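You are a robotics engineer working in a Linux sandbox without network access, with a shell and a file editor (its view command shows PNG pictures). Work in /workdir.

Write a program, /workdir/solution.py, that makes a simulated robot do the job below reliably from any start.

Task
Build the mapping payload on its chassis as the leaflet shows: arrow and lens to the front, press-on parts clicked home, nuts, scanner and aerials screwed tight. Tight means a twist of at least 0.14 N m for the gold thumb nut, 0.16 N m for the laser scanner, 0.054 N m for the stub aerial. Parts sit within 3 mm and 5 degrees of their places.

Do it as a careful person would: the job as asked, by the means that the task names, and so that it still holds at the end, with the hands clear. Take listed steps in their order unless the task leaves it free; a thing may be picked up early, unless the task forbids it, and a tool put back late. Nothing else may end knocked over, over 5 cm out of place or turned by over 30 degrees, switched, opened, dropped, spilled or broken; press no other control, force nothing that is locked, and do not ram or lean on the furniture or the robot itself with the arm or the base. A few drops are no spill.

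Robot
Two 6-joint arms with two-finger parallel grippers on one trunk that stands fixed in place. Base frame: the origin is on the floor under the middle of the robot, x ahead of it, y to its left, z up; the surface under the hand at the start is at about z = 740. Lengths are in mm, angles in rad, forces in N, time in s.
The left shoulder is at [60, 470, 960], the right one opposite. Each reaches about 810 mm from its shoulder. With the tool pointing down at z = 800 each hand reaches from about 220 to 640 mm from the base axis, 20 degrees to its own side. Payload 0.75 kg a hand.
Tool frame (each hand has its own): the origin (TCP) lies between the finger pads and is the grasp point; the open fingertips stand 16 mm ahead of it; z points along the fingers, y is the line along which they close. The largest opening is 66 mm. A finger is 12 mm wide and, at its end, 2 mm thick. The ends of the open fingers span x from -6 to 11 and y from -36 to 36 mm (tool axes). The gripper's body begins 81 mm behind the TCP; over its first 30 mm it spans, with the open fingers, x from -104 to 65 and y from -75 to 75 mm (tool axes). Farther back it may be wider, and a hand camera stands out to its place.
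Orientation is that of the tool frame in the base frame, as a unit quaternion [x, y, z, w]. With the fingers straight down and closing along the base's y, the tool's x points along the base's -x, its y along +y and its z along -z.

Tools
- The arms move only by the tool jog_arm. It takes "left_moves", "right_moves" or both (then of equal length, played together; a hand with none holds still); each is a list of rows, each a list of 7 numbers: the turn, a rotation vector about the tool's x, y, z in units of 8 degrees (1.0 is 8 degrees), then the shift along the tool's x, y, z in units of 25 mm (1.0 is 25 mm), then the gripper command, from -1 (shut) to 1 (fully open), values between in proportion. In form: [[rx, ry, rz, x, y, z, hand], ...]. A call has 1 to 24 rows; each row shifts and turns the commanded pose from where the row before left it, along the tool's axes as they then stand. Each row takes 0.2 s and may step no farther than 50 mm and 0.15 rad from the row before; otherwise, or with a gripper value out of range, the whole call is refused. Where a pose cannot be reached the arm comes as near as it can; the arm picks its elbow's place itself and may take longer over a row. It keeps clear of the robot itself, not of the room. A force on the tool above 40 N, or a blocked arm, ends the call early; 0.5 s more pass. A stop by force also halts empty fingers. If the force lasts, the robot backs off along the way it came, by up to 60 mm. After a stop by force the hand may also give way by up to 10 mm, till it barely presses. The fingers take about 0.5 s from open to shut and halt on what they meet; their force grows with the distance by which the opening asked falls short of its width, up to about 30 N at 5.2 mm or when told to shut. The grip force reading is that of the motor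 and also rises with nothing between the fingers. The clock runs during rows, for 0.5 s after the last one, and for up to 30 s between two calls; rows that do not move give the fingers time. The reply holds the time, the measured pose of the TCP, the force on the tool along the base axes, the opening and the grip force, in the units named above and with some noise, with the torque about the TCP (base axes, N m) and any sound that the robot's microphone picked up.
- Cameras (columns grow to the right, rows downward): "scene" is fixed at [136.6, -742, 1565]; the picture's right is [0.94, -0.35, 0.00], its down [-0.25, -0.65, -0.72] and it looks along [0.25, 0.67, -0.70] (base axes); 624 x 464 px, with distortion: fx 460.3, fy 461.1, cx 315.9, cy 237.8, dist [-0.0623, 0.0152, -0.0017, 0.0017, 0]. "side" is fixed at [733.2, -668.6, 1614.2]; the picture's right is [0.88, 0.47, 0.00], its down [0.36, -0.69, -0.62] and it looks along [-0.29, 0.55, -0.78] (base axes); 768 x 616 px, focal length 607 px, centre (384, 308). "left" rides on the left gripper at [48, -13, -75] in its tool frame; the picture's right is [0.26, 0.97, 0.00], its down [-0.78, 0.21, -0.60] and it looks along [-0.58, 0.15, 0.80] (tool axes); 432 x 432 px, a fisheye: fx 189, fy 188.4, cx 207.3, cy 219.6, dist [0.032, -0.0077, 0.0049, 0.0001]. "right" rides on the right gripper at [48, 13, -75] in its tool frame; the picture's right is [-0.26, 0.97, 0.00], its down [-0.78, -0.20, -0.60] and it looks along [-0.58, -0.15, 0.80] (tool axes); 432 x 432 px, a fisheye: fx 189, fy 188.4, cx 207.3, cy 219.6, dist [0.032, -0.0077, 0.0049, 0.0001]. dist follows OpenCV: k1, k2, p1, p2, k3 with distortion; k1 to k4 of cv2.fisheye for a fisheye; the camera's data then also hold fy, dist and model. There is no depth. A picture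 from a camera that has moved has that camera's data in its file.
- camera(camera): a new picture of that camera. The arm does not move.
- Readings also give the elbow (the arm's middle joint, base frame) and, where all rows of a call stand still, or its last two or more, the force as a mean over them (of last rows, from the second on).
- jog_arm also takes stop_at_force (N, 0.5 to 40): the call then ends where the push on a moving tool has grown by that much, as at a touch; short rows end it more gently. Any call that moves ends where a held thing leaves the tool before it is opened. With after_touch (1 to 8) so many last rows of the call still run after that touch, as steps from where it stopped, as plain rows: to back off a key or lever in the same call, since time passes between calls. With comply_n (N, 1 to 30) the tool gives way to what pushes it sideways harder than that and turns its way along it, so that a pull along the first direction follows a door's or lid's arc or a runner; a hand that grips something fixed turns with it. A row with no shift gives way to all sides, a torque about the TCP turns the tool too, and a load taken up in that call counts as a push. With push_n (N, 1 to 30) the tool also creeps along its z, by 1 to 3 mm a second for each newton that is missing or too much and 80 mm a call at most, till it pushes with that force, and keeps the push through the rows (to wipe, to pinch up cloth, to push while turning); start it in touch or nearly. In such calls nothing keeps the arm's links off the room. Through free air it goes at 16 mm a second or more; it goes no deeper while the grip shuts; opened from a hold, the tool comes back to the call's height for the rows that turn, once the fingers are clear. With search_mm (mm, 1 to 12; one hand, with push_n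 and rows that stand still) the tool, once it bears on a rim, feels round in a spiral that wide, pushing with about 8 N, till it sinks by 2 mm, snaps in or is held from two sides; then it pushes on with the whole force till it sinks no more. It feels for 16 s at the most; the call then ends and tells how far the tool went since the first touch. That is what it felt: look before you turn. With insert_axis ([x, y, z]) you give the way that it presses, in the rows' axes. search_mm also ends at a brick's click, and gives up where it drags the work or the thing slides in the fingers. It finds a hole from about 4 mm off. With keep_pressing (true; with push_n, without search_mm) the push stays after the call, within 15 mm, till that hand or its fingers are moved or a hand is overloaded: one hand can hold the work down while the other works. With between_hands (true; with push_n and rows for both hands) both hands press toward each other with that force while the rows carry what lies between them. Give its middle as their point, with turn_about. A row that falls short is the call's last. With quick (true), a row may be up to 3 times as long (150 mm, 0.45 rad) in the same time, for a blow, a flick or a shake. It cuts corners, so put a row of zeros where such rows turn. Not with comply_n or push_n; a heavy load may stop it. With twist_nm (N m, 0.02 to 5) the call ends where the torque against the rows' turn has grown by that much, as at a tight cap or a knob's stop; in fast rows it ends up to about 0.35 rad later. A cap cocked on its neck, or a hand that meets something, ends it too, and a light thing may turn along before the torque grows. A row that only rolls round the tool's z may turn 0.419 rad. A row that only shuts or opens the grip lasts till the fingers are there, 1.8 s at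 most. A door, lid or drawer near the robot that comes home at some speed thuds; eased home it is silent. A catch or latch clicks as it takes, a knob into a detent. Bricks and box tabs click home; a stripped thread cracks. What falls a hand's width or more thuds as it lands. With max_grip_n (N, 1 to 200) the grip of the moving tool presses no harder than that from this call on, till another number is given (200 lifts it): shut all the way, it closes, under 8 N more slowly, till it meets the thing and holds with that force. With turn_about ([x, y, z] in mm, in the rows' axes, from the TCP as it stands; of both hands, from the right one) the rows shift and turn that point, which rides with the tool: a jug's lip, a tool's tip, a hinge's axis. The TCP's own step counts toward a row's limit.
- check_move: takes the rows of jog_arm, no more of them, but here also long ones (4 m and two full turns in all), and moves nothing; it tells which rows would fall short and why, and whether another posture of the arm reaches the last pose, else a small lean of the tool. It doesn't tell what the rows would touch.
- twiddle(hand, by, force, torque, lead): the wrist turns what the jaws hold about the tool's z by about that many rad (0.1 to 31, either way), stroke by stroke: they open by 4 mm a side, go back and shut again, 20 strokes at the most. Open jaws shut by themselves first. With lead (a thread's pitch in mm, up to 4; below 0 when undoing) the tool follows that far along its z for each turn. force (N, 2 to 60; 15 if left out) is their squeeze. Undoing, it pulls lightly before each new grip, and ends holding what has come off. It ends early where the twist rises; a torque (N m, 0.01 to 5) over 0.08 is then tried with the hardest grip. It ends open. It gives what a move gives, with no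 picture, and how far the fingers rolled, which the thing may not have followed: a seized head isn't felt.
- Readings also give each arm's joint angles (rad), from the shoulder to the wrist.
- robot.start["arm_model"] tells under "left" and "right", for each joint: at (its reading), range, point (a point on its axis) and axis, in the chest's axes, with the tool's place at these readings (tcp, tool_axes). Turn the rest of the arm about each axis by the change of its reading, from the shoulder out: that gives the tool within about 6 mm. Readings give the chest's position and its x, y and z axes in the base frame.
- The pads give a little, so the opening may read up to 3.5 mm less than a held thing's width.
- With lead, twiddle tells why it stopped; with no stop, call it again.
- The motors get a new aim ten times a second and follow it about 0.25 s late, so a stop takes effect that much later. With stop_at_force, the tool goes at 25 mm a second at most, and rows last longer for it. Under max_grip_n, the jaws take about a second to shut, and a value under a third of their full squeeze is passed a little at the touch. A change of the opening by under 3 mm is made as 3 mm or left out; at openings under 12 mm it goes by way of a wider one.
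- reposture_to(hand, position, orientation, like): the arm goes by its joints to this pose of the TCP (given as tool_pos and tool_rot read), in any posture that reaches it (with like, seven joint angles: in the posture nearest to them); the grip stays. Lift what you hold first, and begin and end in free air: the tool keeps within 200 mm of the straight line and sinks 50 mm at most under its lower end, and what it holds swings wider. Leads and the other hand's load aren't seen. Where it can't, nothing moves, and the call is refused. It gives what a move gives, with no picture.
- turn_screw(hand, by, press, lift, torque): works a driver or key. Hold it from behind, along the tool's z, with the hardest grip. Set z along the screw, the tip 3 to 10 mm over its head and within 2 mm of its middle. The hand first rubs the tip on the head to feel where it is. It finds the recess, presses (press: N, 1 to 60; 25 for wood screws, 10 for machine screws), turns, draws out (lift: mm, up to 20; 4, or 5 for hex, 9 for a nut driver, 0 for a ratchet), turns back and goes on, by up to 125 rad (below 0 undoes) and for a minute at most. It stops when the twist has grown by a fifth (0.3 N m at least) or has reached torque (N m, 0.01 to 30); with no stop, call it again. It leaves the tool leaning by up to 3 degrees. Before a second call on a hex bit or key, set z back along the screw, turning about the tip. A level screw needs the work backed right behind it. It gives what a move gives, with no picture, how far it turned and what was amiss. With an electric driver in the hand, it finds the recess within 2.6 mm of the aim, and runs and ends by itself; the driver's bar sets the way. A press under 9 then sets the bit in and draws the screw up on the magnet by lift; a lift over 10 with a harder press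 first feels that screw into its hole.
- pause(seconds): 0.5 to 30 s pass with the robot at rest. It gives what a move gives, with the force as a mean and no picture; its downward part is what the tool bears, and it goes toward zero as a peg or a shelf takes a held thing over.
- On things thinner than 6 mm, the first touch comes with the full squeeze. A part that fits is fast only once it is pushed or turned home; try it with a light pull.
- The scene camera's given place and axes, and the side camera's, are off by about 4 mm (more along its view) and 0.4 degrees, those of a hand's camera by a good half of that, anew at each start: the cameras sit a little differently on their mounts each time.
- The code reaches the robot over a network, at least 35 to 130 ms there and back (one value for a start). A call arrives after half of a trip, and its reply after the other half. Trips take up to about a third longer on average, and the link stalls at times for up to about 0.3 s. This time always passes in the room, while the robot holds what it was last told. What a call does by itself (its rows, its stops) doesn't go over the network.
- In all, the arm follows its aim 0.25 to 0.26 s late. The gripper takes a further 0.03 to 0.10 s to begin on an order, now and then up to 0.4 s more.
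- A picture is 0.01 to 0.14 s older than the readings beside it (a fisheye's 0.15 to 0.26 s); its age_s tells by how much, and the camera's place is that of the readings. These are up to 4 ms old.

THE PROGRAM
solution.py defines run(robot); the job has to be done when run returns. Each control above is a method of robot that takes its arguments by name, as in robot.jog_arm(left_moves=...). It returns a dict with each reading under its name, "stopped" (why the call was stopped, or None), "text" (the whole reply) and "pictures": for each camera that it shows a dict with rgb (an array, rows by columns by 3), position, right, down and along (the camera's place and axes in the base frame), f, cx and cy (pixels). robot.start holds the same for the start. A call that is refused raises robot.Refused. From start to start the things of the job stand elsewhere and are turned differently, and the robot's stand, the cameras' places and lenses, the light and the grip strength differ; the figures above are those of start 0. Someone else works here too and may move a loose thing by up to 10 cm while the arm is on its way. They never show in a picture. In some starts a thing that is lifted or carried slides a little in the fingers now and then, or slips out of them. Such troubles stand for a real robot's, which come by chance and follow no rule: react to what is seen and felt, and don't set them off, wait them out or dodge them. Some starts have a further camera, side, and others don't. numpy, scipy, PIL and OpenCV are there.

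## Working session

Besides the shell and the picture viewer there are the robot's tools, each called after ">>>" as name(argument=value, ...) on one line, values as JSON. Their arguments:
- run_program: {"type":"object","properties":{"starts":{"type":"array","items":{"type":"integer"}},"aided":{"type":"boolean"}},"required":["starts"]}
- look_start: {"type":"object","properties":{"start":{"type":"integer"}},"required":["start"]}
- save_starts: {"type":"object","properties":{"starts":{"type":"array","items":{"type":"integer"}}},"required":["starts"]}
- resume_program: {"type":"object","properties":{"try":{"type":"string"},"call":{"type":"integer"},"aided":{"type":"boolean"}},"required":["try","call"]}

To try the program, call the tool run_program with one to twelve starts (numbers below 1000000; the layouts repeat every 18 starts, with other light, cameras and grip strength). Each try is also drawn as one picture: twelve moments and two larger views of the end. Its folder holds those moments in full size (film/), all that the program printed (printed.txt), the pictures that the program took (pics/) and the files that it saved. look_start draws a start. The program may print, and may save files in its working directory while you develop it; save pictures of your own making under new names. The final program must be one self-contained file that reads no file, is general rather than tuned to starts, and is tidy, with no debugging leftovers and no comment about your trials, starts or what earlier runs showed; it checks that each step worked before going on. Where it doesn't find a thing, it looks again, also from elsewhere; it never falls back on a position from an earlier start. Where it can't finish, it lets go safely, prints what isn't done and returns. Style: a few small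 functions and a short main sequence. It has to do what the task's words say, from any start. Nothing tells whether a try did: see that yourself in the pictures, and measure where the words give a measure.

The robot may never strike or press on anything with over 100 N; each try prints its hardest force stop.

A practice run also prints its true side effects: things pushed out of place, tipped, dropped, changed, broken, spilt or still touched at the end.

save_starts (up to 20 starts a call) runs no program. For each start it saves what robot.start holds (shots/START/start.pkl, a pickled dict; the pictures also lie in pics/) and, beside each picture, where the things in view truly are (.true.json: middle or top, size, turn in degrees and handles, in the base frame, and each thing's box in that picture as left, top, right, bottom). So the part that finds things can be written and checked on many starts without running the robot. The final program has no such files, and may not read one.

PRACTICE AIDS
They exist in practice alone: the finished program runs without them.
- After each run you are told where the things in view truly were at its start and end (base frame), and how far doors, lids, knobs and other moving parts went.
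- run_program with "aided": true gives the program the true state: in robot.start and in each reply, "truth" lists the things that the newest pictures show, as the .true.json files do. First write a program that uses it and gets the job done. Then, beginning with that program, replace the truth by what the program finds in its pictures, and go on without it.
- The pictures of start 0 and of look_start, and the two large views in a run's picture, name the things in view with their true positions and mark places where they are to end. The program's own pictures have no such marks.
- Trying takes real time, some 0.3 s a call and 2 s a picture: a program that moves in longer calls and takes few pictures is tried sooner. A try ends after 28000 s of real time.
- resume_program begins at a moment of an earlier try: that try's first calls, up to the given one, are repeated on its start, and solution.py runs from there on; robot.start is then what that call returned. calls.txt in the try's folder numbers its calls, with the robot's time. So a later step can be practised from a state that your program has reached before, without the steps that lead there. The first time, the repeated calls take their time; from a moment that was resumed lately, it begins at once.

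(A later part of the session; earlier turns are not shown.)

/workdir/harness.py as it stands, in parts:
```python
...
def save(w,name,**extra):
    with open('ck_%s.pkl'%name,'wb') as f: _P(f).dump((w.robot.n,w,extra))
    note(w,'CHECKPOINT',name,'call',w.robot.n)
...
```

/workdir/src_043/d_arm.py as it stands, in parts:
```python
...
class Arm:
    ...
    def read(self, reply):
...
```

View /workdir/runs/044_start107/film.png

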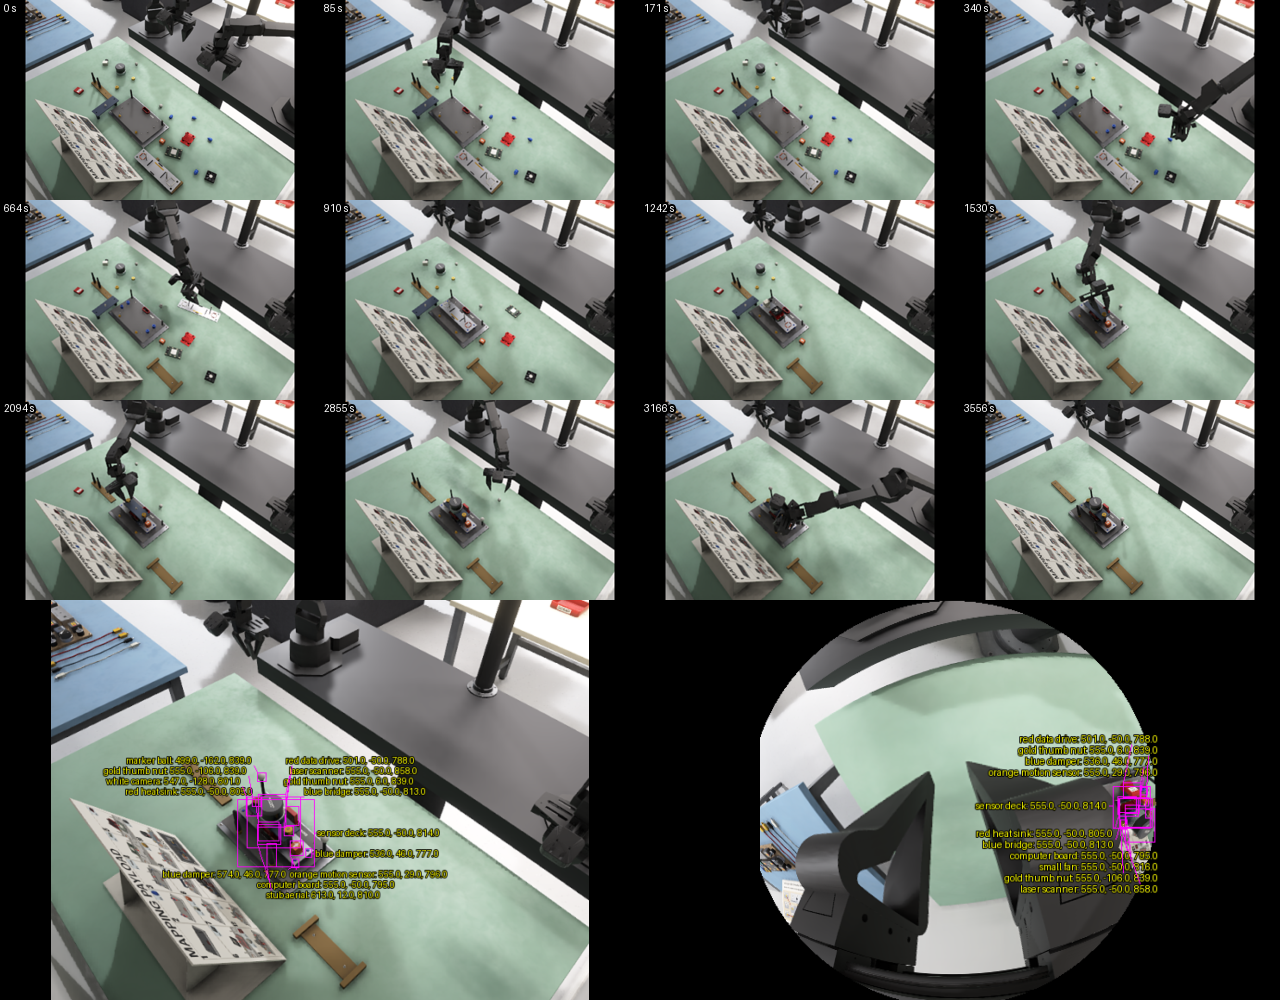

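```bash
cd /workdir && python3 -c "
from PIL import Image
im=Image.open('runs/044_start107/film/11_3556s.png'); print(im.size)
" && ls runs/044_start107/pics | tail -5 && ls runs/044_start107/pics | wc -l && du -sh runs && df -h /workdir | tail -1 && cat rep.py && cat harness.py
```

```text
(640, 400)
992_right.png
997_right.json
997_right.png
998_right.json
998_right.png
914
20G	runs
/dev/vda        252G   22G   60G  27% /
import glob,sys,re,collections
for run in sorted(glob.glob('/workdir/runs/%s_*'%sys.argv[1]),key=lambda s:int(s.split('start')[-1].split('_')[0])):
    L=open(run+'/notes.txt').read().splitlines(); step='-'; ev=[]
    for l in L:
        m=re.search(r'CHECKPOINT (\w+)',l)
        if m: step=m.group(1).replace('step','')
        n=l.split()[0]
        if 'SETBACK' in l: ev.append('%s@%s:%s'%(step,n,l.split('SETBACK ')[1].replace('the ','')[:34]))
        elif '**' in l and not re.search(r'\*\* snap\s*$',l): ev.append('%s@%s:*%s'%(step,n,'40N' if '40 N' in l else 'left' if 'left the tool' in l else l.split('** ')[1][:24].strip()))
    print(run.split('/')[-1],L[-1].split()[1],open(run+'/printed.txt').read().strip().replace('\n',' ')[-260:]); 
    if ev: print('    ','; '.join(ev[:int(sys.argv[2]) if len(sys.argv)>2 else 9]))
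# ---- development harness (logging, checkpoints, truth) ----
import pickle,time,io,traceback
np.set_printoptions(precision=2,suppress=True,linewidth=200)
NAMES={'marker ball':'marker','sensor deck':'deck','red heat sink':'heat sink','orange motion sensor':'motion sensor','blue bridge':'bridge','blue damper':'damper','computer board':'board','small fan':'fan','white camera':'camera','gold thumb nut':'nut','laser scanner':'scanner','red data drive':'drive','stub aerial':'aerial'}
def truth_pose(t):
    k=NAMES[t['name']]; sh=SHAPES[k]; R=turn('z',t['yaw']+90)
    if t['tilt']>80 and k in LYING: R=turn('z',t['yaw']+{'damper':180,'drive':270,'camera':180}[k])@LYING[k]; R[:3,3]=0
    T=shift(*t['centre'])@R@shift(*-sh.centre)
    if k not in('deck','aerial'): T[2,3]=740+(LYING[k][2,3] if t['tilt']>80 and k in LYING else 0)
    return k,T
def listed(t): return t['things'] if isinstance(t,dict) else (t or [])
class Logged:
    def __init__(s,robot,n=0):
        s.robot=robot; s.start=robot.start; s.Refused=robot.Refused; s.n=n; s.f=open('log.pkl','wb'); s.world=None; s.truth=listed(robot.start.get('truth')); s.clock=0
    def put(s,**k): pickle.dump(dict(n=s.n,**k),s.f); s.f.flush()
    def __getattr__(s,name):
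        if name.startswith('_'): raise AttributeError(name)
        def call(**k):
            r=getattr(s.robot,name)(**k); s.n+=1; s.clock=r.get('clock',s.clock)
            if r.get('truth'): s.truth=listed(r['truth'])
            if r.get('heard') or r.get('stopped'): open('notes.txt','a').write('%d %.0fs ** %s %s\n'%(s.n,s.clock,r.get('heard'),(r.get('stopped') or '')[:150]))
            s.put(what=name,args=k,reply={a:b for a,b in r.items() if a!='pictures' or name=='camera'},aims={h.side:h.aim.copy() for h in s.world.hands} if s.world else None)
            return r
        return call
_fit=World.fit
def _logfit(w,pic,thing,*a,**k):
    before=(thing or pic.hand).pose.copy(); cam0=w.camera_pose(pic.hand); w.surprise=-1; q=_fit(w,pic,thing,*a,**k)
    if isinstance(w.robot,Logged) and k.get('learn',True):
        w.robot.put(what='fit',shot=getattr(pic,'shot',None),side=pic.hand.side,kind=thing.kind if thing else 'fingers',q=q,surprise=w.surprise,before=before,cam0=cam0,after=(thing or pic.hand).pose.copy(),cam=w.camera_pose(pic.hand),
            tool=pic.hand.pose.copy(),gap=pic.hand.gap,things=[(t.kind,t.pose.copy()) for t in w.things if not t.lost],index=[t for t in w.things if not t.lost].index(thing) if thing else -1)
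    return q
World.fit=_logfit
_shoot=World.shoot
def _logshoot(w,hand):
    p=_shoot(w,hand); p.shot=w.robot.n; return p
World.shoot=_logshoot
DEG=np.array([1,1,1,57.3,57.3,57.3])
def truly(w,x):
    c=[t for t in getattr(w.robot,'truth',[]) if NAMES.get(t['name'])==x.kind]
    if not c: return ''
    t=min(c,key=lambda t:norm(np.array(t['centre'])-x.centre)); T=truth_pose(t)[1]
    return 'TRUE %s d%s yaw %.0f(%.0f) tilt %.0f(%.0f) foot %.0f'%(np.int32(t['centre']),np.int32((x.centre-t['centre']).round()),t['yaw'],wrapped(np.degrees(difference(T,x.pose)[5]),SYMMETRY.get(x.kind,360) or 360),t['tilt'],np.degrees(np.arccos(x.pose[2,2].clip(-1,1))),t['foot_top_z'][0])
def note(w,*a):
    if not isinstance(w.robot,Logged): return
    t=' '.join(('%.2f'%x if isinstance(x,float) else str(x)) for x in a); w.robot.put(what='note',text=t)
    with open('notes.txt','a') as f: f.write('%d %.0fs %s\n'%(w.robot.n,w.robot.clock,t))
class _P(pickle.Pickler):
    def persistent_id(s,o):
        if isinstance(o,Logged): return ('robot',)
        if isinstance(o,Shape):
            for k,v in SHAPES.items():
                if v is o: return ('shape',k)
        if isinstance(o,type) and o.__name__ in('World','Hand','Thing','Shape','Solid','Grip','Hold','Leg'): return ('class',o.__name__)
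def save(w,name,**extra):
    with open('ck_%s.pkl'%name,'wb') as f: _P(f).dump((w.robot.n,w,extra))
    note(w,'CHECKPOINT',name,'call',w.robot.n)
def load(rb,path):
    class U(pickle.Unpickler):
        def persistent_load(s,p): return rb if p[0]=='robot' else SHAPES[p[1]] if p[0]=='shape' else globals()[p[1]]
    n,w,extra=U(open(path,'rb')).load()
    if isinstance(rb,Logged): rb.n=n; rb.world=w
    return w,extra
def run(robot):
    rb=Logged(robot)
    try: experiment(rb)
    except Exception: print(traceback.format_exc()[-700:])
```

```bash
cd /workdir && python3 - <<'E'
import json,glob,os,re
fs=sorted(glob.glob('runs/044_start107/pics/*.json'),key=lambda s:int(os.path.basename(s).split('_')[0]))
print(fs[-4:]); print(open(fs[-1]).read())
E
tail -5 runs/044_start107/calls.txt; python3 rep.py 044 20
```

```text
['runs/044_start107/pics/2380_right.json', 'runs/044_start107/pics/2397_right.json', 'runs/044_start107/pics/2416_right.json', 'runs/044_start107/pics/2417_right.json']
{"position": [538.4, -121.6, 917.8], "right": [0.0148, 0.9896, 0.143], "down": [0.4885, -0.132, 0.8625], "along": [0.8725, 0.057, -0.4854], "f": 189.0, "cx": 207.3, "cy": 219.6, "fy": 188.4, "dist": [0.032, -0.0077, 0.0049, 0.0001], "model": "fisheye", "age_s": 0.237}
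2341 3544.7 s camera
2342 3547.7 s jog_arm
2343 3548.5 s reposture_to
2344 3553.9 s jog_arm
2345 3555.7 s jog_arm
044_start94 2522s Setback: the damper is not where it was. setbacks [('damper', 1)] clicks 0 cpu 106
     0@105:damper is not where it was 
044_start95 2538s Setback: the damper lies askew in the fingers. Setback: the marker does not click. Setback: the marker lies askew in the fingers. setbacks [('damper', 1), ('marker', 2)] clicks 0 cpu 114
     0@130:damper lies askew in fingers ; 15@1262:marker does not click ; 15@1309:marker lies askew in fingers 
044_start96 2373s setbacks [] clicks 0 cpu 103
044_start97 2684s setbacks [] clicks 0 cpu 107
044_start98 3004s Setback: the damper is not where it was. Setback: the fingers missed the marker. Setback: the marker is nowhere to be seen. Setback: the marker is nowhere to be seen. setbacks [('damper', 1), ('marker', 3)] clicks 0 cpu 144
     3@313:damper is not where it was ; 15@1356:fingers missed marker ; 15@1448:marker is nowhere to be seen ; 15@1531:marker is nowhere to be seen 
044_start99 2947s Setback: the damper is not where it was. setbacks [('damper', 1)] clicks 0 cpu 108
     3@336:damper is not where it was 
044_start100 3130s Setback: the damper lies askew in the fingers. setbacks [('damper', 1)] clicks 0 cpu 115
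     0@163:damper lies askew in fingers 
044_start101 2143s Setback: the damper lies askew in the fingers. setbacks [('damper', 1)] clicks 0 cpu 102
     2@278:damper lies askew in fingers ; 12@1018:*left
044_start104 2507s setbacks [] clicks 0 cpu 105
044_start106 3136s Setback: the nut slipped out of the fingers. Setback: the scanner slipped out of the fingers. setbacks [('scanner', 1), ('nut', 1)] clicks 0 cpu 116
     11@850:*left; 11@850:nut slipped out of fingers ; 13@1346:*left; 13@1346:scanner slipped out of fingers 
044_start107 3544s oard slipped out of the fingers. Setback: the board is not where it was. Setback: the board did not stay as it was put. Setback: the marker does not click. Setback: the marker does not click. setbacks [('deck', 2), ('board', 3), ('marker', 2)] clicks 0 cpu 153
     4@384:deck did not stay as it was put ; 4@411:*left; 4@411:deck slipped out of fingers ; 5@513:*left; 5@513:board slipped out of fingers ; 5@538:board is not where it was ; 5@570:board did not stay as it was put ; 15@1672:marker does not click ; 16@1856:marker does not click 
044_start110 2475s Setback: the damper lies askew in the fingers. Setback: the damper is not where it was. setbacks [('damper', 1), ('damper', 1)] clicks 0 cpu 106
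     0@114:damper lies askew in fingers ; 3@347:damper is not where it was 
```

```bash
cd /workdir && cat > ends.py <<'E'
"""python3 ends.py 044 [a b]: tiles the end view (film) and the program's last hand pictures of each try"""
import glob,sys,os,numpy as np
from PIL import Image,ImageDraw
runs=sorted(glob.glob('/workdir/runs/%s_*'%sys.argv[1]),key=lambda s:int(s.split('start')[-1].split('_')[0]))
if len(sys.argv)>2: runs=runs[int(sys.argv[2]):int(sys.argv[3])]
W=330; out=Image.new('RGB',(W*6,W*((len(runs)+2)//3)))
for i,r in enumerate(runs):
    f=np.array(Image.open(r+'/film.png').convert('RGB')).astype(int)[600:,:640]
    ys,xs=np.nonzero((f[...,0]>220)&(f[...,1]<60)&(f[...,2]>220)); cx,cy=(np.percentile(xs,2)+np.percentile(xs,98))/2,(np.percentile(ys,2)+np.percentile(ys,98))/2
    last=Image.open(sorted(glob.glob(r+'/film/*'))[-1]).convert('RGB'); h=66
    a=last.crop((int(cx-h),int(cy-h),int(cx+h),int(cy+h))).resize((W,W),Image.LANCZOS)
    ps=sorted([p for p in glob.glob(r+'/pics/*.png') if 'left' in p or 'right' in p],key=lambda s:int(os.path.basename(s).split('_')[0]))
    b=Image.open(ps[-1]).convert('RGB').resize((W,W),Image.LANCZOS)
    ImageDraw.Draw(a).text((4,4),os.path.basename(r),fill='yellow')
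    out.paste(a,(i%3*2*W,i//3*W)); out.paste(b,((i%3*2+1)*W,i//3*W))
out.save('/workdir/v/ends.png')
E
python3 ends.py 044
```

```text
(no output)
```

View /workdir/v/ends.png

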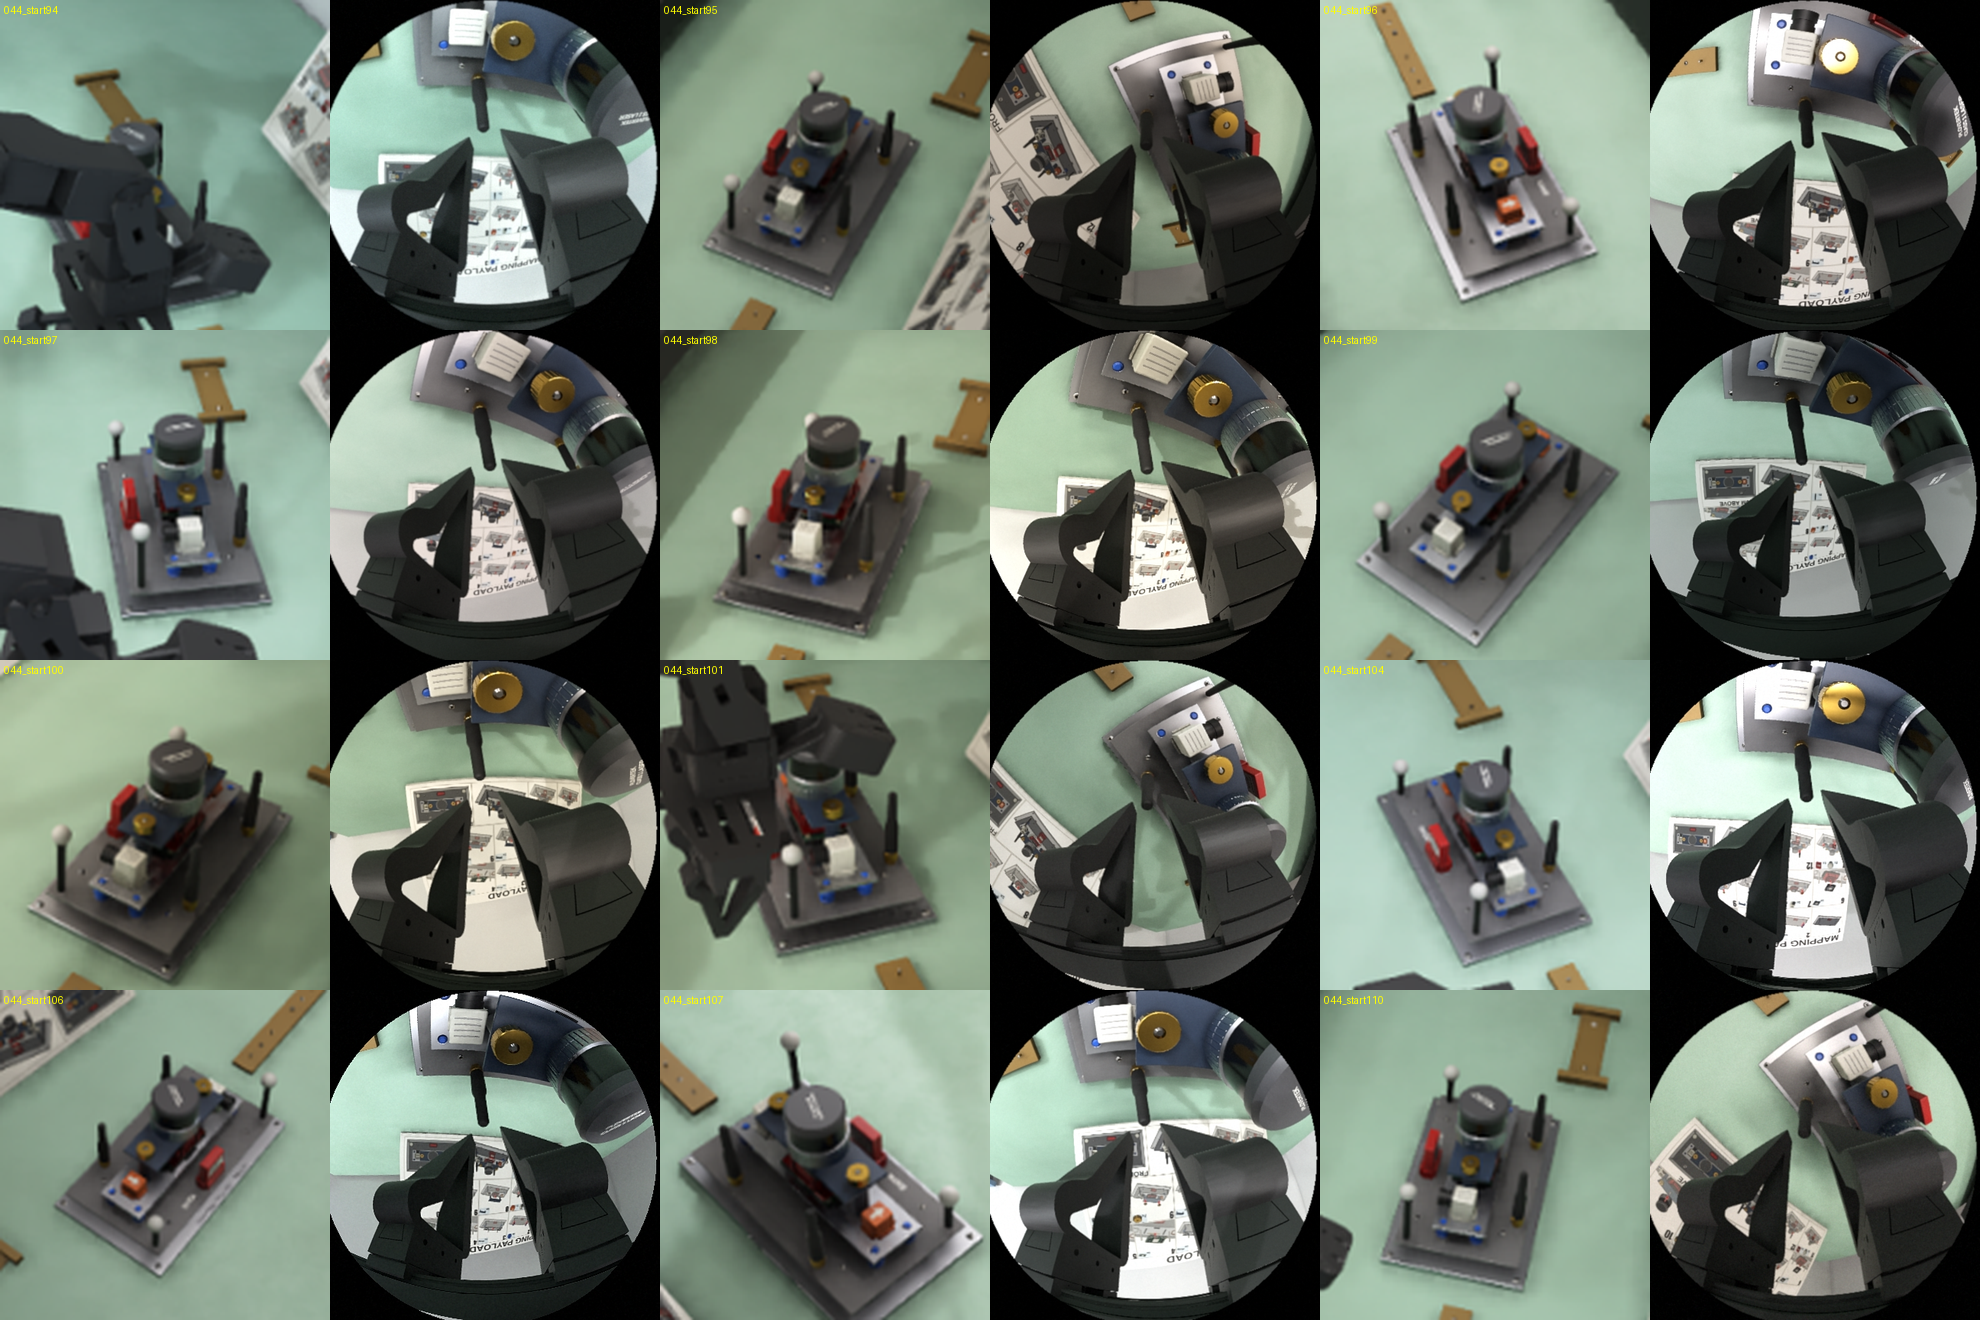

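```bash
cd /workdir && cat src/z_head.txt src/d_arm.py src/h_skills.py
```

```text
"""Builds the mapping payload on its chassis.

The hand cameras find every part by fitting its shape to the pictures, and the same fits teach the arms their own errors.
Each part is then taken by a grip that suits its seat (by way of the table if need be), felt into its opening, pressed
till it clicks or screwed till it is tight, and looked at. After a setback the part is found anew and tried again.
"""

# ----------------------------------------------------------------------------
# The arms: six joints each, counted the same way on both sides
# ----------------------------------------------------------------------------

SHOULDER = {"left": np.array([60.0, 470.0, 960.0]), "right": np.array([60.0, -470.0, 960.0])}
UPPER_ARM, FOREARM, HAND = np.array([59.5, 0.0, 300.0]), 300.0, 199.8
LINKS = [(0, 0, 0), (0, 0, 0), UPPER_ARM, (0, 0, FOREARM), (0, 0, 0), (0, 0, 0)]
AXES = "zyyzyz"
MASSES = [(1, 0.79, (20, 0, 206)), (2, 0.73, (0, 0, 187)), (5, 0.87, (-9, 0, 105))]
LOWEST = np.array([-2.0, -1.2, 0.42, -2.4, 0.2, -2.9])
HIGHEST = np.array([2.0, 1.17, 2.9, 2.4, 2.0, 2.9])
STIFFNESS = np.array([145.0, 160.0, 340.0, 55.0, 100.0, 10.0])


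def frames(side, joints):
    """The frames of the six joints, then that of the tool."""
    out = [shift(*SHOULDER[side])]
    for link, axis, angle in zip(LINKS, AXES, np.degrees(joints)):
        out.append(out[-1] @ shift(*link) @ turn(axis, angle))
    return out[1:] + [out[-1] @ shift(z=HAND)]


def tool_pose(side, joints):
    return frames(side, joints)[-1]


def jacobian(side, joints, point):
    """The shift of a point on the tool, and its turn, for each joint's turn."""
    chain = frames(side, joints)
    axes = np.array([frame[:3, "xyz".index(axis)] for frame, axis in zip(chain, AXES)])
    return np.c_[np.cross(axes, point - np.array(chain)[:6, :3, 3]), axes].T


def weight_torques(side, joints):
    chain = frames(side, joints)
    return sum(-9.81e-3 * mass * jacobian(side, joints, carry(chain[link], centre))[2] * (np.arange(6) <= link)
               for link, mass, centre in MASSES)


def solve(side, poses):
    """The joints, elbow up, for any number of tool poses; the arm is straight where it falls short."""
    x, y, z = np.moveaxis(poses[..., :3, 3] - HAND * poses[..., :3, 2] - SHOULDER[side], -1, 0)
    upper, crook = norm(UPPER_ARM), np.arctan2(UPPER_ARM[0], UPPER_ARM[2])
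    bend = np.arccos(np.clip((x * x + y * y + z * z - upper ** 2 - FOREARM ** 2) / (2 * upper * FOREARM), -1, 1))
    waist = np.arctan2(y, x)
    rise = np.arctan2(np.hypot(x, y), z) - np.arctan2(FOREARM * np.sin(bend), upper + FOREARM * np.cos(bend))
    forearm = Rotation.from_euler("ZY", np.stack([waist, rise + bend], -1).reshape(-1, 2)).as_matrix()
    wrist = forearm.reshape(*x.shape, 3, 3).swapaxes(-1, -2) @ poses[..., :3, :3]
    return np.stack([waist, rise - crook, bend + crook, np.arctan2(wrist[..., 1, 2], wrist[..., 0, 2]),
                     np.arccos(np.clip(wrist[..., 2, 2], -1, 1)), np.arctan2(wrist[..., 2, 1], -wrist[..., 2, 0])], -1)


def leeway(joints):
    """How far the joints are from the nearest limit."""
    return np.minimum(joints - LOWEST, HIGHEST - joints).min(-1)


def eased(count):
    """Fractions of a way, step by step, that gather speed at first and lose it at the end."""
    speeds = np.minimum(np.sin(np.pi * (np.arange(count) + 0.5) / count) * max(1, count / 10), 1)
    return np.cumsum(speeds) / speeds.sum()


class Setback(Exception):
    """A step did not go as meant; the part has to be found and tried anew."""


class Arm:
    """An arm as its motors read it. Its soft joints trail their aim; the lag is learnt and aimed off."""

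    def __init__(self, robot, side):
        self.robot, self.side, self.clicks, self.opening = robot, side, 0, 66.0
        self.signs = np.array([1, 1, 1, 1, 1, 1] if side == "right" else [-1, 1, 1, -1, 1, -1])
        self.read(robot.start)
        self.forget_lag()
        self.aim = self.joints.copy()
        self.anchor()

    def forget_lag(self):
        self.lag = np.c_[[0, 2, 0, 0, 0, 0], [2.8, 9, 6.5, 5, 4, 6]] / 1000
        self.lag_doubt = np.tile(np.diag([0.003, 0.002]) ** 2, (6, 1, 1))

    def read(self, reply):
        steps = np.delete(reply[f"{self.side}_joint angles"], 2) * self.signs
        tool = tool_pose(self.side, steps)
        slope = jacobian(self.side, steps, tool[:3, 3])[:3]
        miss = np.array(reply[f"{self.side}_tool_pos"]) - tool[:3, 3]
        self.joints = steps + slope.T @ np.linalg.solve(slope @ slope.T + 150 ** 2 * np.eye(3), miss)
        self.gap, self.stopped = reply[f"{self.side}_finger_gap"], reply.get("stopped")
        self.force = np.array(reply.get(f"{self.side}_mean force", reply[f"{self.side}_force"]))
        self.torque = np.array(reply[f"{self.side}_ft_torque"])
        self.listen(reply)

    def listen(self, reply):
        """Counts the parts that snap home, less those that pop out."""
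        heard = str(reply.get("heard"))
        self.clicks += heard.count("snap") - heard.count("pop")

    def aim_at(self, aim):
        """Tells the joints outright where to go; the rows only change their aim by steps, whose errors add up."""
        pose = tool_pose(self.side, aim)
        try:
            self.read(self.robot.reposture_to(
                hand=self.side, position=pose[:3, 3].tolist(), orientation=Rotation.from_matrix(pose[:3, :3]).as_quat().tolist(),
                like=np.insert(aim * self.signs, 2, 0).tolist()))
            self.aim = aim
        except self.robot.Refused:
            self.send([aim])

    def anchor(self):
        """Tells the arm to stay where it is."""
        self.goal, self.way = self.joints.copy(), np.zeros(6)
        self.aim_at(self.aimed(self.joints, self.way))

    def hop(self, joints):
        """Takes the joints a short way through free air."""
        start = self.joints
        self.goal, self.way = joints, np.where(np.abs(joints - start) > 1e-4, np.sign(joints - start), self.way)
        self.aim_at(self.aimed(joints, self.way))
        if self.stopped:
            raise Setback(f"the {self.side} arm was held up")
        self.learn(start)

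    def send(self, aims, **options):
        """Aims the joints at each of aims in turn, a row each or more where the step is long."""
        rows, pose = [], tool_pose(self.side, self.aim)
        for aim in aims:
            whole = difference(pose, tool_pose(self.side, aim))
            count = int(max(norm(whole[:3]) / 45, norm(whole[3:]) / 0.142, np.abs(aim - self.aim).max() / 0.2)) + 1
            for joints in np.linspace(self.aim, aim, count + 1)[1:]:
                onward = tool_pose(self.side, joints)
                step = difference(np.eye(4), inverse(pose) @ onward)
                step /= max(1, norm(step[:3]) / 49.9, norm(step[3:]) / 0.1499)
                rows.append([*(step[3:] / np.radians(8)).tolist(), *(step[:3] / 25).tolist(), float(self.opening / 33 - 1)])
                pose = pose @ motion(step)
            self.aim = np.array(aim)
        for first in range(0, len(rows), 24):
            self.read(self.robot.jog_arm(**{f"{self.side}_moves": rows[first:first + 24]}, **options))
            if self.stopped:
                self.aim, self.goal = self.joints.copy(), self.joints.copy()
                break

    def sag(self, joints, way):
        """The part of the lag that grows with the weight on each joint."""
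        give = weight_torques(self.side, joints) / STIFFNESS
        return 0.47 * give - way * np.abs(give) * [0, 0.2, 0, 0, 0, 0]

    def aimed(self, joints, way):
        """The aim that brings the joints to rest there, each coming the given way."""
        return joints - self.sag(joints, way) - self.lag[:, 0] + self.lag[:, 1] * way

    def lead(self, points, rest=0, push=None):
        """Leads the joints on through points, a row each. Without a push, which bends them, the way must be free."""
        start, aims = self.joints, []
        for before, point in zip([self.goal, *points], points):
            self.way = np.where(np.abs(point - before) > 1e-4, np.sign(point - before), self.way)
            aims.append(self.aimed(point, self.way) + (0 if push is None else push))
        self.goal = points[-1]
        self.send(aims + aims[-1:] * rest)
        if push is None:
            miss = difference(tool_pose(self.side, points[-1]), tool_pose(self.side, self.joints))
            if self.stopped or norm(miss[:3]) > 22 or norm(miss[3:]) > 0.12:
                self.forget_lag()
                raise Setback(f"the {self.side} arm was held up")
            self.learn(start)

    def follow(self, path, pace, rest=1, push=None):
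        """Leads the joints along a path, easing in and out."""
        self.goal, path = self.joints, np.array([self.joints, *path])
        lengths = np.r_[0, np.cumsum(np.abs(np.diff(path, axis=0) * [1.5, 1.5, 1.2, 0.7, 0.8, 0.6]).max(1) + 1e-9)]
        marks = lengths[-1] * eased(int(lengths[-1] / pace) + 2)
        self.lead(np.stack([np.interp(marks, lengths, column) for column in path.T], 1), rest, push)

    def learn(self, start):
        """Updates each joint's middle lag and its friction from where it came to rest.

        The motors' aim scatters by half a millimetre, which in a stretched arm turns the elbow far; that part is left out."""
        if min(self.joints[2], self.aim[2]) < LOWEST[2] + 0.03:
            return
        misses = self.joints - self.aim - self.sag(self.joints, self.way)
        pose = tool_pose(self.side, self.joints)
        scatter = solve(self.side, shift(*-0.6 * unit((pose @ [0, 0, -HAND, 1])[:3] - SHOULDER[self.side])) @ pose) - solve(self.side, pose)
        misses -= scatter * scatter[2] * (misses[2] - self.lag[2] @ [1, -self.way[2]]) / (scatter[2] ** 2 + 0.004 ** 2)
        for j, way in enumerate(self.way):
            doubt, slope = self.lag_doubt[j], np.array([1, -way])
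            doubt += np.diag([0.004, 0.0015]) ** 2 * min(1.5 * np.abs(self.joints - start).max() + 0.04, 1.0)
            if abs(self.joints[j] - start[j]) > 0.001:
                gain = doubt @ slope / (slope @ doubt @ slope + 0.002 ** 2)
                self.lag[j] += gain * np.clip(misses[j] - self.lag[j] @ slope, -0.015, 0.015)
                doubt -= np.outer(gain, slope @ doubt)

    def grip(self, opening, **options):
        self.opening = float(np.clip(opening, 0, 66))
        self.send([self.aim] * 2, **options)
# ----------------------------------------------------------------------------
# Moving and looking
# ----------------------------------------------------------------------------

PARKING = {side: shift(300, 450 * np.sign(shoulder[1]), 960) @ DOWN for side, shoulder in SHOULDER.items()}


def height_map(world, margin):
    """Looks up the top of all that stands within margin of some points."""
    heights = np.full((240, 320), TABLE_Z if world.table else TABLE_Z + 100, np.float32)
    heights[:36] = 840

    def cells(points):
        return tuple(np.moveaxis(((points[..., :2] + [0, 800]) / 5).astype(int).clip(0, [239, 319]), -1, 0))

    for thing in world.things:
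        if not thing.holder and not thing.lost:
            points = carry(thing.pose, thing.shape.skin)
            np.maximum.at(heights, cells(points), points[:, 2])
    heights = cv2.dilate(heights, cv2.getStructuringElement(cv2.MORPH_ELLIPSE, (2 * (margin // 5) + 1,) * 2))
    return lambda points: heights[cells(points)]


def route(world, hand, goal, margin=25):
    """Joints that take the tool up, over all that is in the way, and down to the goal."""
    ends = np.array([hand.true_joints, solve(hand.side, goal)])
    count = int(max(norm(goal[:3, 3] - hand.pose[:3, 3]) / 15, np.abs(ends[1] - ends[0]).max() / 0.08)) + 2
    tools = np.array([tool_pose(hand.side, joints) for joints in np.linspace(*ends, count)])
    tools[:, :3, 3] = np.linspace(hand.pose[:3, 3], goal[:3, 3], count)
    skin = hand_shape(hand.side, round(max(hand.gap, hand.opening))).skin[::4]
    if hand.load:
        skin = np.vstack([skin, carry(hand.load.place, hand.load.shape.skin)])
    points = skin @ tools[:, :3, :3].swapaxes(1, 2) + tools[:, None, :3, 3]
    unseen = TABLE_Z + 55 * (norm(goal[:2, 3] - hand.pose[:2, 3]) > 50)
    needed = tools[:, 2, 3] + (height_map(world, margin)(points).clip(unseen) + margin - points[..., 2]).max(1).clip(0)
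    tools[:, 2, 3] = np.minimum(np.maximum.accumulate(needed), np.maximum.accumulate(needed[::-1])[::-1])
    tools = np.concatenate([line(hand.pose, tools[0]), tools[1:-1], line(tools[-1], goal)])
    path = np.unwrap(solve(hand.side, tools), axis=0).clip(LOWEST - 0.12, HIGHEST + 0.05)
    return [joints - hand.error(joints) for joints in path]


def line(start, end, spacing=8):
    """Tool poses along the straight way between two."""
    step = difference(start, end)
    return np.array([nudged(start, k * step) for k in np.linspace(0, 1, int(norm(step[:3]) / spacing) + 2)])


def travel(world, hand, goal):
    hand.anchor()
    hand.follow(route(world, hand, goal), 0.085)


def glide(hand, goal, rest=1, free=True):
    """Takes the tool straight to a pose, through free air or else into touch."""
    hand.follow([hand.joints_for(pose) for pose in line(hand.pose, goal)[1:]], 0.028, rest, None if free else 0.0)


def settle(hand, goal, across, up):
    """Comes down on a pose anew till the fingertips are near enough, asking less each time; tells whether they get there."""
    blocked = 0
    for leniency in np.linspace(1, 2.6, 9):
        miss = carry(hand.pose, TIP) - carry(goal, TIP)
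        note(hand.robot.world, "settle", miss)
        if norm(miss[:2]) < leniency * across and abs(miss[2]) < leniency * up:
            return True
        blocked = (blocked + 1) * (miss[2] > 4.5)
        if blocked > 2:
            break
        hand.hop(hand.joints_for(shift(z=10) @ goal))
        hand.hop(hand.joints_for(goal))
    return False


def viewpoint(world, hand, target, distance, swing=0, lean=0, roll=0):
    """A tool pose within reach from which the camera sees a point past the fingertips, or None.

    The angles count from the way the arm reaches out; the lean is changed as far as need be."""
    leans = np.arange(-30, 66, 5)
    behind = shift(*(distance * np.array([0.2, 0, -0.98]) - MOUNT[hand.side][:3, 3]))
    spot = shift(*target) @ turn("z", heading(target - SHOULDER[hand.side]) + swing)
    tools = np.array([spot @ turn("y", -angle) @ DOWN @ turn("z", roll) @ behind for angle in leans])
    points = hand_shape(hand.side, 66).skin[::4] @ tools[:, :3, :3].swapaxes(1, 2) + tools[:, None, :3, 3]
    free = (points[..., 2] - height_map(world, 20)(points)).min(1) > 20
    if world.table:
        free &= on_table(world, points, -130).all(1)
    costs = np.where(free & (leeway(solve(hand.side, tools)) > 0.1), np.abs(leans - lean), np.inf)
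    return tools[costs.argmin()] if np.isfinite(costs.min()) else None


def look(world, hand, *things):
    """Takes a picture and fits the things to it; tells how well each of them fits."""
    picture = world.shoot(hand)
    return [(world.fit_load if thing and thing.holder else world.fit)(picture, thing) for thing in things]


def picture_from(world, hand, pose):
    """Takes a picture from a tool pose, with empty fingers out of the way."""
    travel(world, hand, pose)
    if hand.opening < 50 and not hand.load:
        hand.grip(66)
    return world.shoot(hand)


def other(world, hand):
    return world.hands[hand is world.hands[0]]


def parked(hand):
    return norm(hand.pose[:3, 3] - PARKING[hand.side][:3, 3]) < 40


def park(world, hand):
    if not parked(hand):
        travel(world, hand, PARKING[hand.side])


def overlook(hand, x, y, lean):
    """A tool pose high over the hand's own half of the table."""
    return shift(x, y * np.sign(SHOULDER[hand.side][1]), 975) @ turn("y", -lean) @ DOWN


def find_chassis(world, hand):
    """Looks for the chassis with a hand whose errors are not yet known."""
    for spot in [(440, 60, 15), (400, -20, 20), (440, 160, 20), (340, 60, 25)]:
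        picture = picture_from(world, hand, overlook(hand, *spot))
        world.fit(picture, None)
        sight, shape = Sight(picture, world.scene(hand)[-2:]), SHAPES["chassis"]
        pose = sight.match(shape, shift(500, 0, TABLE_Z), lattice(240, 41)).pose
        pose = max((sight.match(shape, pose @ turn("z", yaw), lattice(16, 9)) for yaw in range(-9, 10, 3)), key=lambda find: find.score).pose
        unknown = world.chassis.lost
        if unknown:
            world.reset(world.chassis, shift(*pose[:3, 3]), spread(40, 0.2, 0.05, 0.15))
        if world.fit(picture, world.chassis, pose) >= 0.3:
            return
        world.chassis.lost = unknown
    raise Setback("the chassis is not to be seen")


def calibrate(world, hand):
    """Learns an arm's errors by looking at the chassis from all round."""
    middle = carry(world.chassis.pose, [0, 60 * np.sign(SHOULDER[hand.side][1]), PLATE_Z])
    for view in [(240, 0, 15, 0), (230, 40, 25, 0), (220, 20, 25, 80), (230, -40, 35, 20), (220, -20, 15, -80), (220, 0, 25, -150)]:
        pose = viewpoint(world, hand, middle, *view)
        if pose is not None:
            travel(world, hand, pose)
            look(world, hand, None, world.chassis)


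def survey(world, hand):
    """Pictures of the hand's half of the table."""
    pictures = []
    park(world, other(world, hand))
    for spot in [(480, 40, 30), (500, 250, 30), (500, 470, 25), (400, 480, 5), (380, 260, 10), (280, 60, 5), (290, 330, 0)]:
        pictures.append(picture_from(world, hand, overlook(hand, *spot)))
        world.fit(pictures[-1], world.chassis)
    return pictures


def get_bearings(world):
    """Learns the errors of both arms, and where everything lies."""
    pictures = []
    for hand in world.hands:
        park(world, other(world, hand))
        find_chassis(world, hand)
        calibrate(world, hand)
        pictures += survey(world, hand)
    take_stock(world, pictures)


def close_ups(world, point, distance, count=2):
    """Pictures of a point from several sides, by the arm that is better placed for them."""
    offers = []
    for hand in world.hands:
        views = (viewpoint(world, hand, point, far * distance, swing, 15) for far in (1, 1.3, 1.7) for swing in (25, -25, 0))
        poses = list(itertools.islice((pose for pose in views if pose is not None), count))
        cost = abs(norm((point - SHOULDER[hand.side])[:2]) - 380) + 100 * parked(hand) - 500 * len(poses)
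        offers.append((cost, hand, sorted(poses, key=lambda pose: norm(pose[:3, 3] - hand.pose[:3, 3]))))
    _, hand, poses = min(offers, key=lambda offer: offer[0])
    park(world, other(world, hand))
    return [picture_from(world, hand, pose) for pose in poses]


def inspect(world, thing):
    """Looks at a loose part from near by, to see just how it lies; tells whether it is still there."""
    pictures = close_ups(world, thing.centre, max(150, 2 * thing.shape.radius))
    thing.lost = True
    sights, spot = sights_of(world, pictures), under(ground_of(world, thing.centre, 60), thing.centre)
    ways = [shift(*-spot) @ thing.pose] + usual_ways(thing.kind) + attitudes(thing.kind)[1:] * (thing.setbacks > 0)
    find = judged(world, sights, thing, spot, ways) if sights else Find(0, None)
    if find.score > (0.62 if thing.kind == "marker" else SURE):
        fitted(world, sights, thing, find.pose)
    note(world, "inspect", thing.kind, find.score, truly(world, thing))
    return not thing.lost


def search(world, thing):
    """Looks for a lost part round where it was last seen, and then all over the table."""
    last = np.r_[np.clip(thing.centre[:2], *world.table), TABLE_Z]
    for reach in (160, np.inf):
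        pictures = close_ups(world, last, 250, 3) if reach < np.inf else [p for hand in world.hands for p in survey(world, hand)]
        sights, ways = sights_of(world, pictures), usual_ways(thing.kind) + attitudes(thing.kind)[1:]
        for find in candidates(world, sights, ground_of(world, last, reach), thing, ways, 1)[:2] if sights else ():
            note(world, "search", thing.kind, reach, find.score, find.pose[:3, 3])
            fitted(world, sights, thing, find.pose)
            if inspect(world, thing):
                return
    raise Setback(f"the {thing.kind} is nowhere to be seen")


def locate(world, thing):
    if thing.lost or not inspect(world, thing):
        search(world, thing)
```

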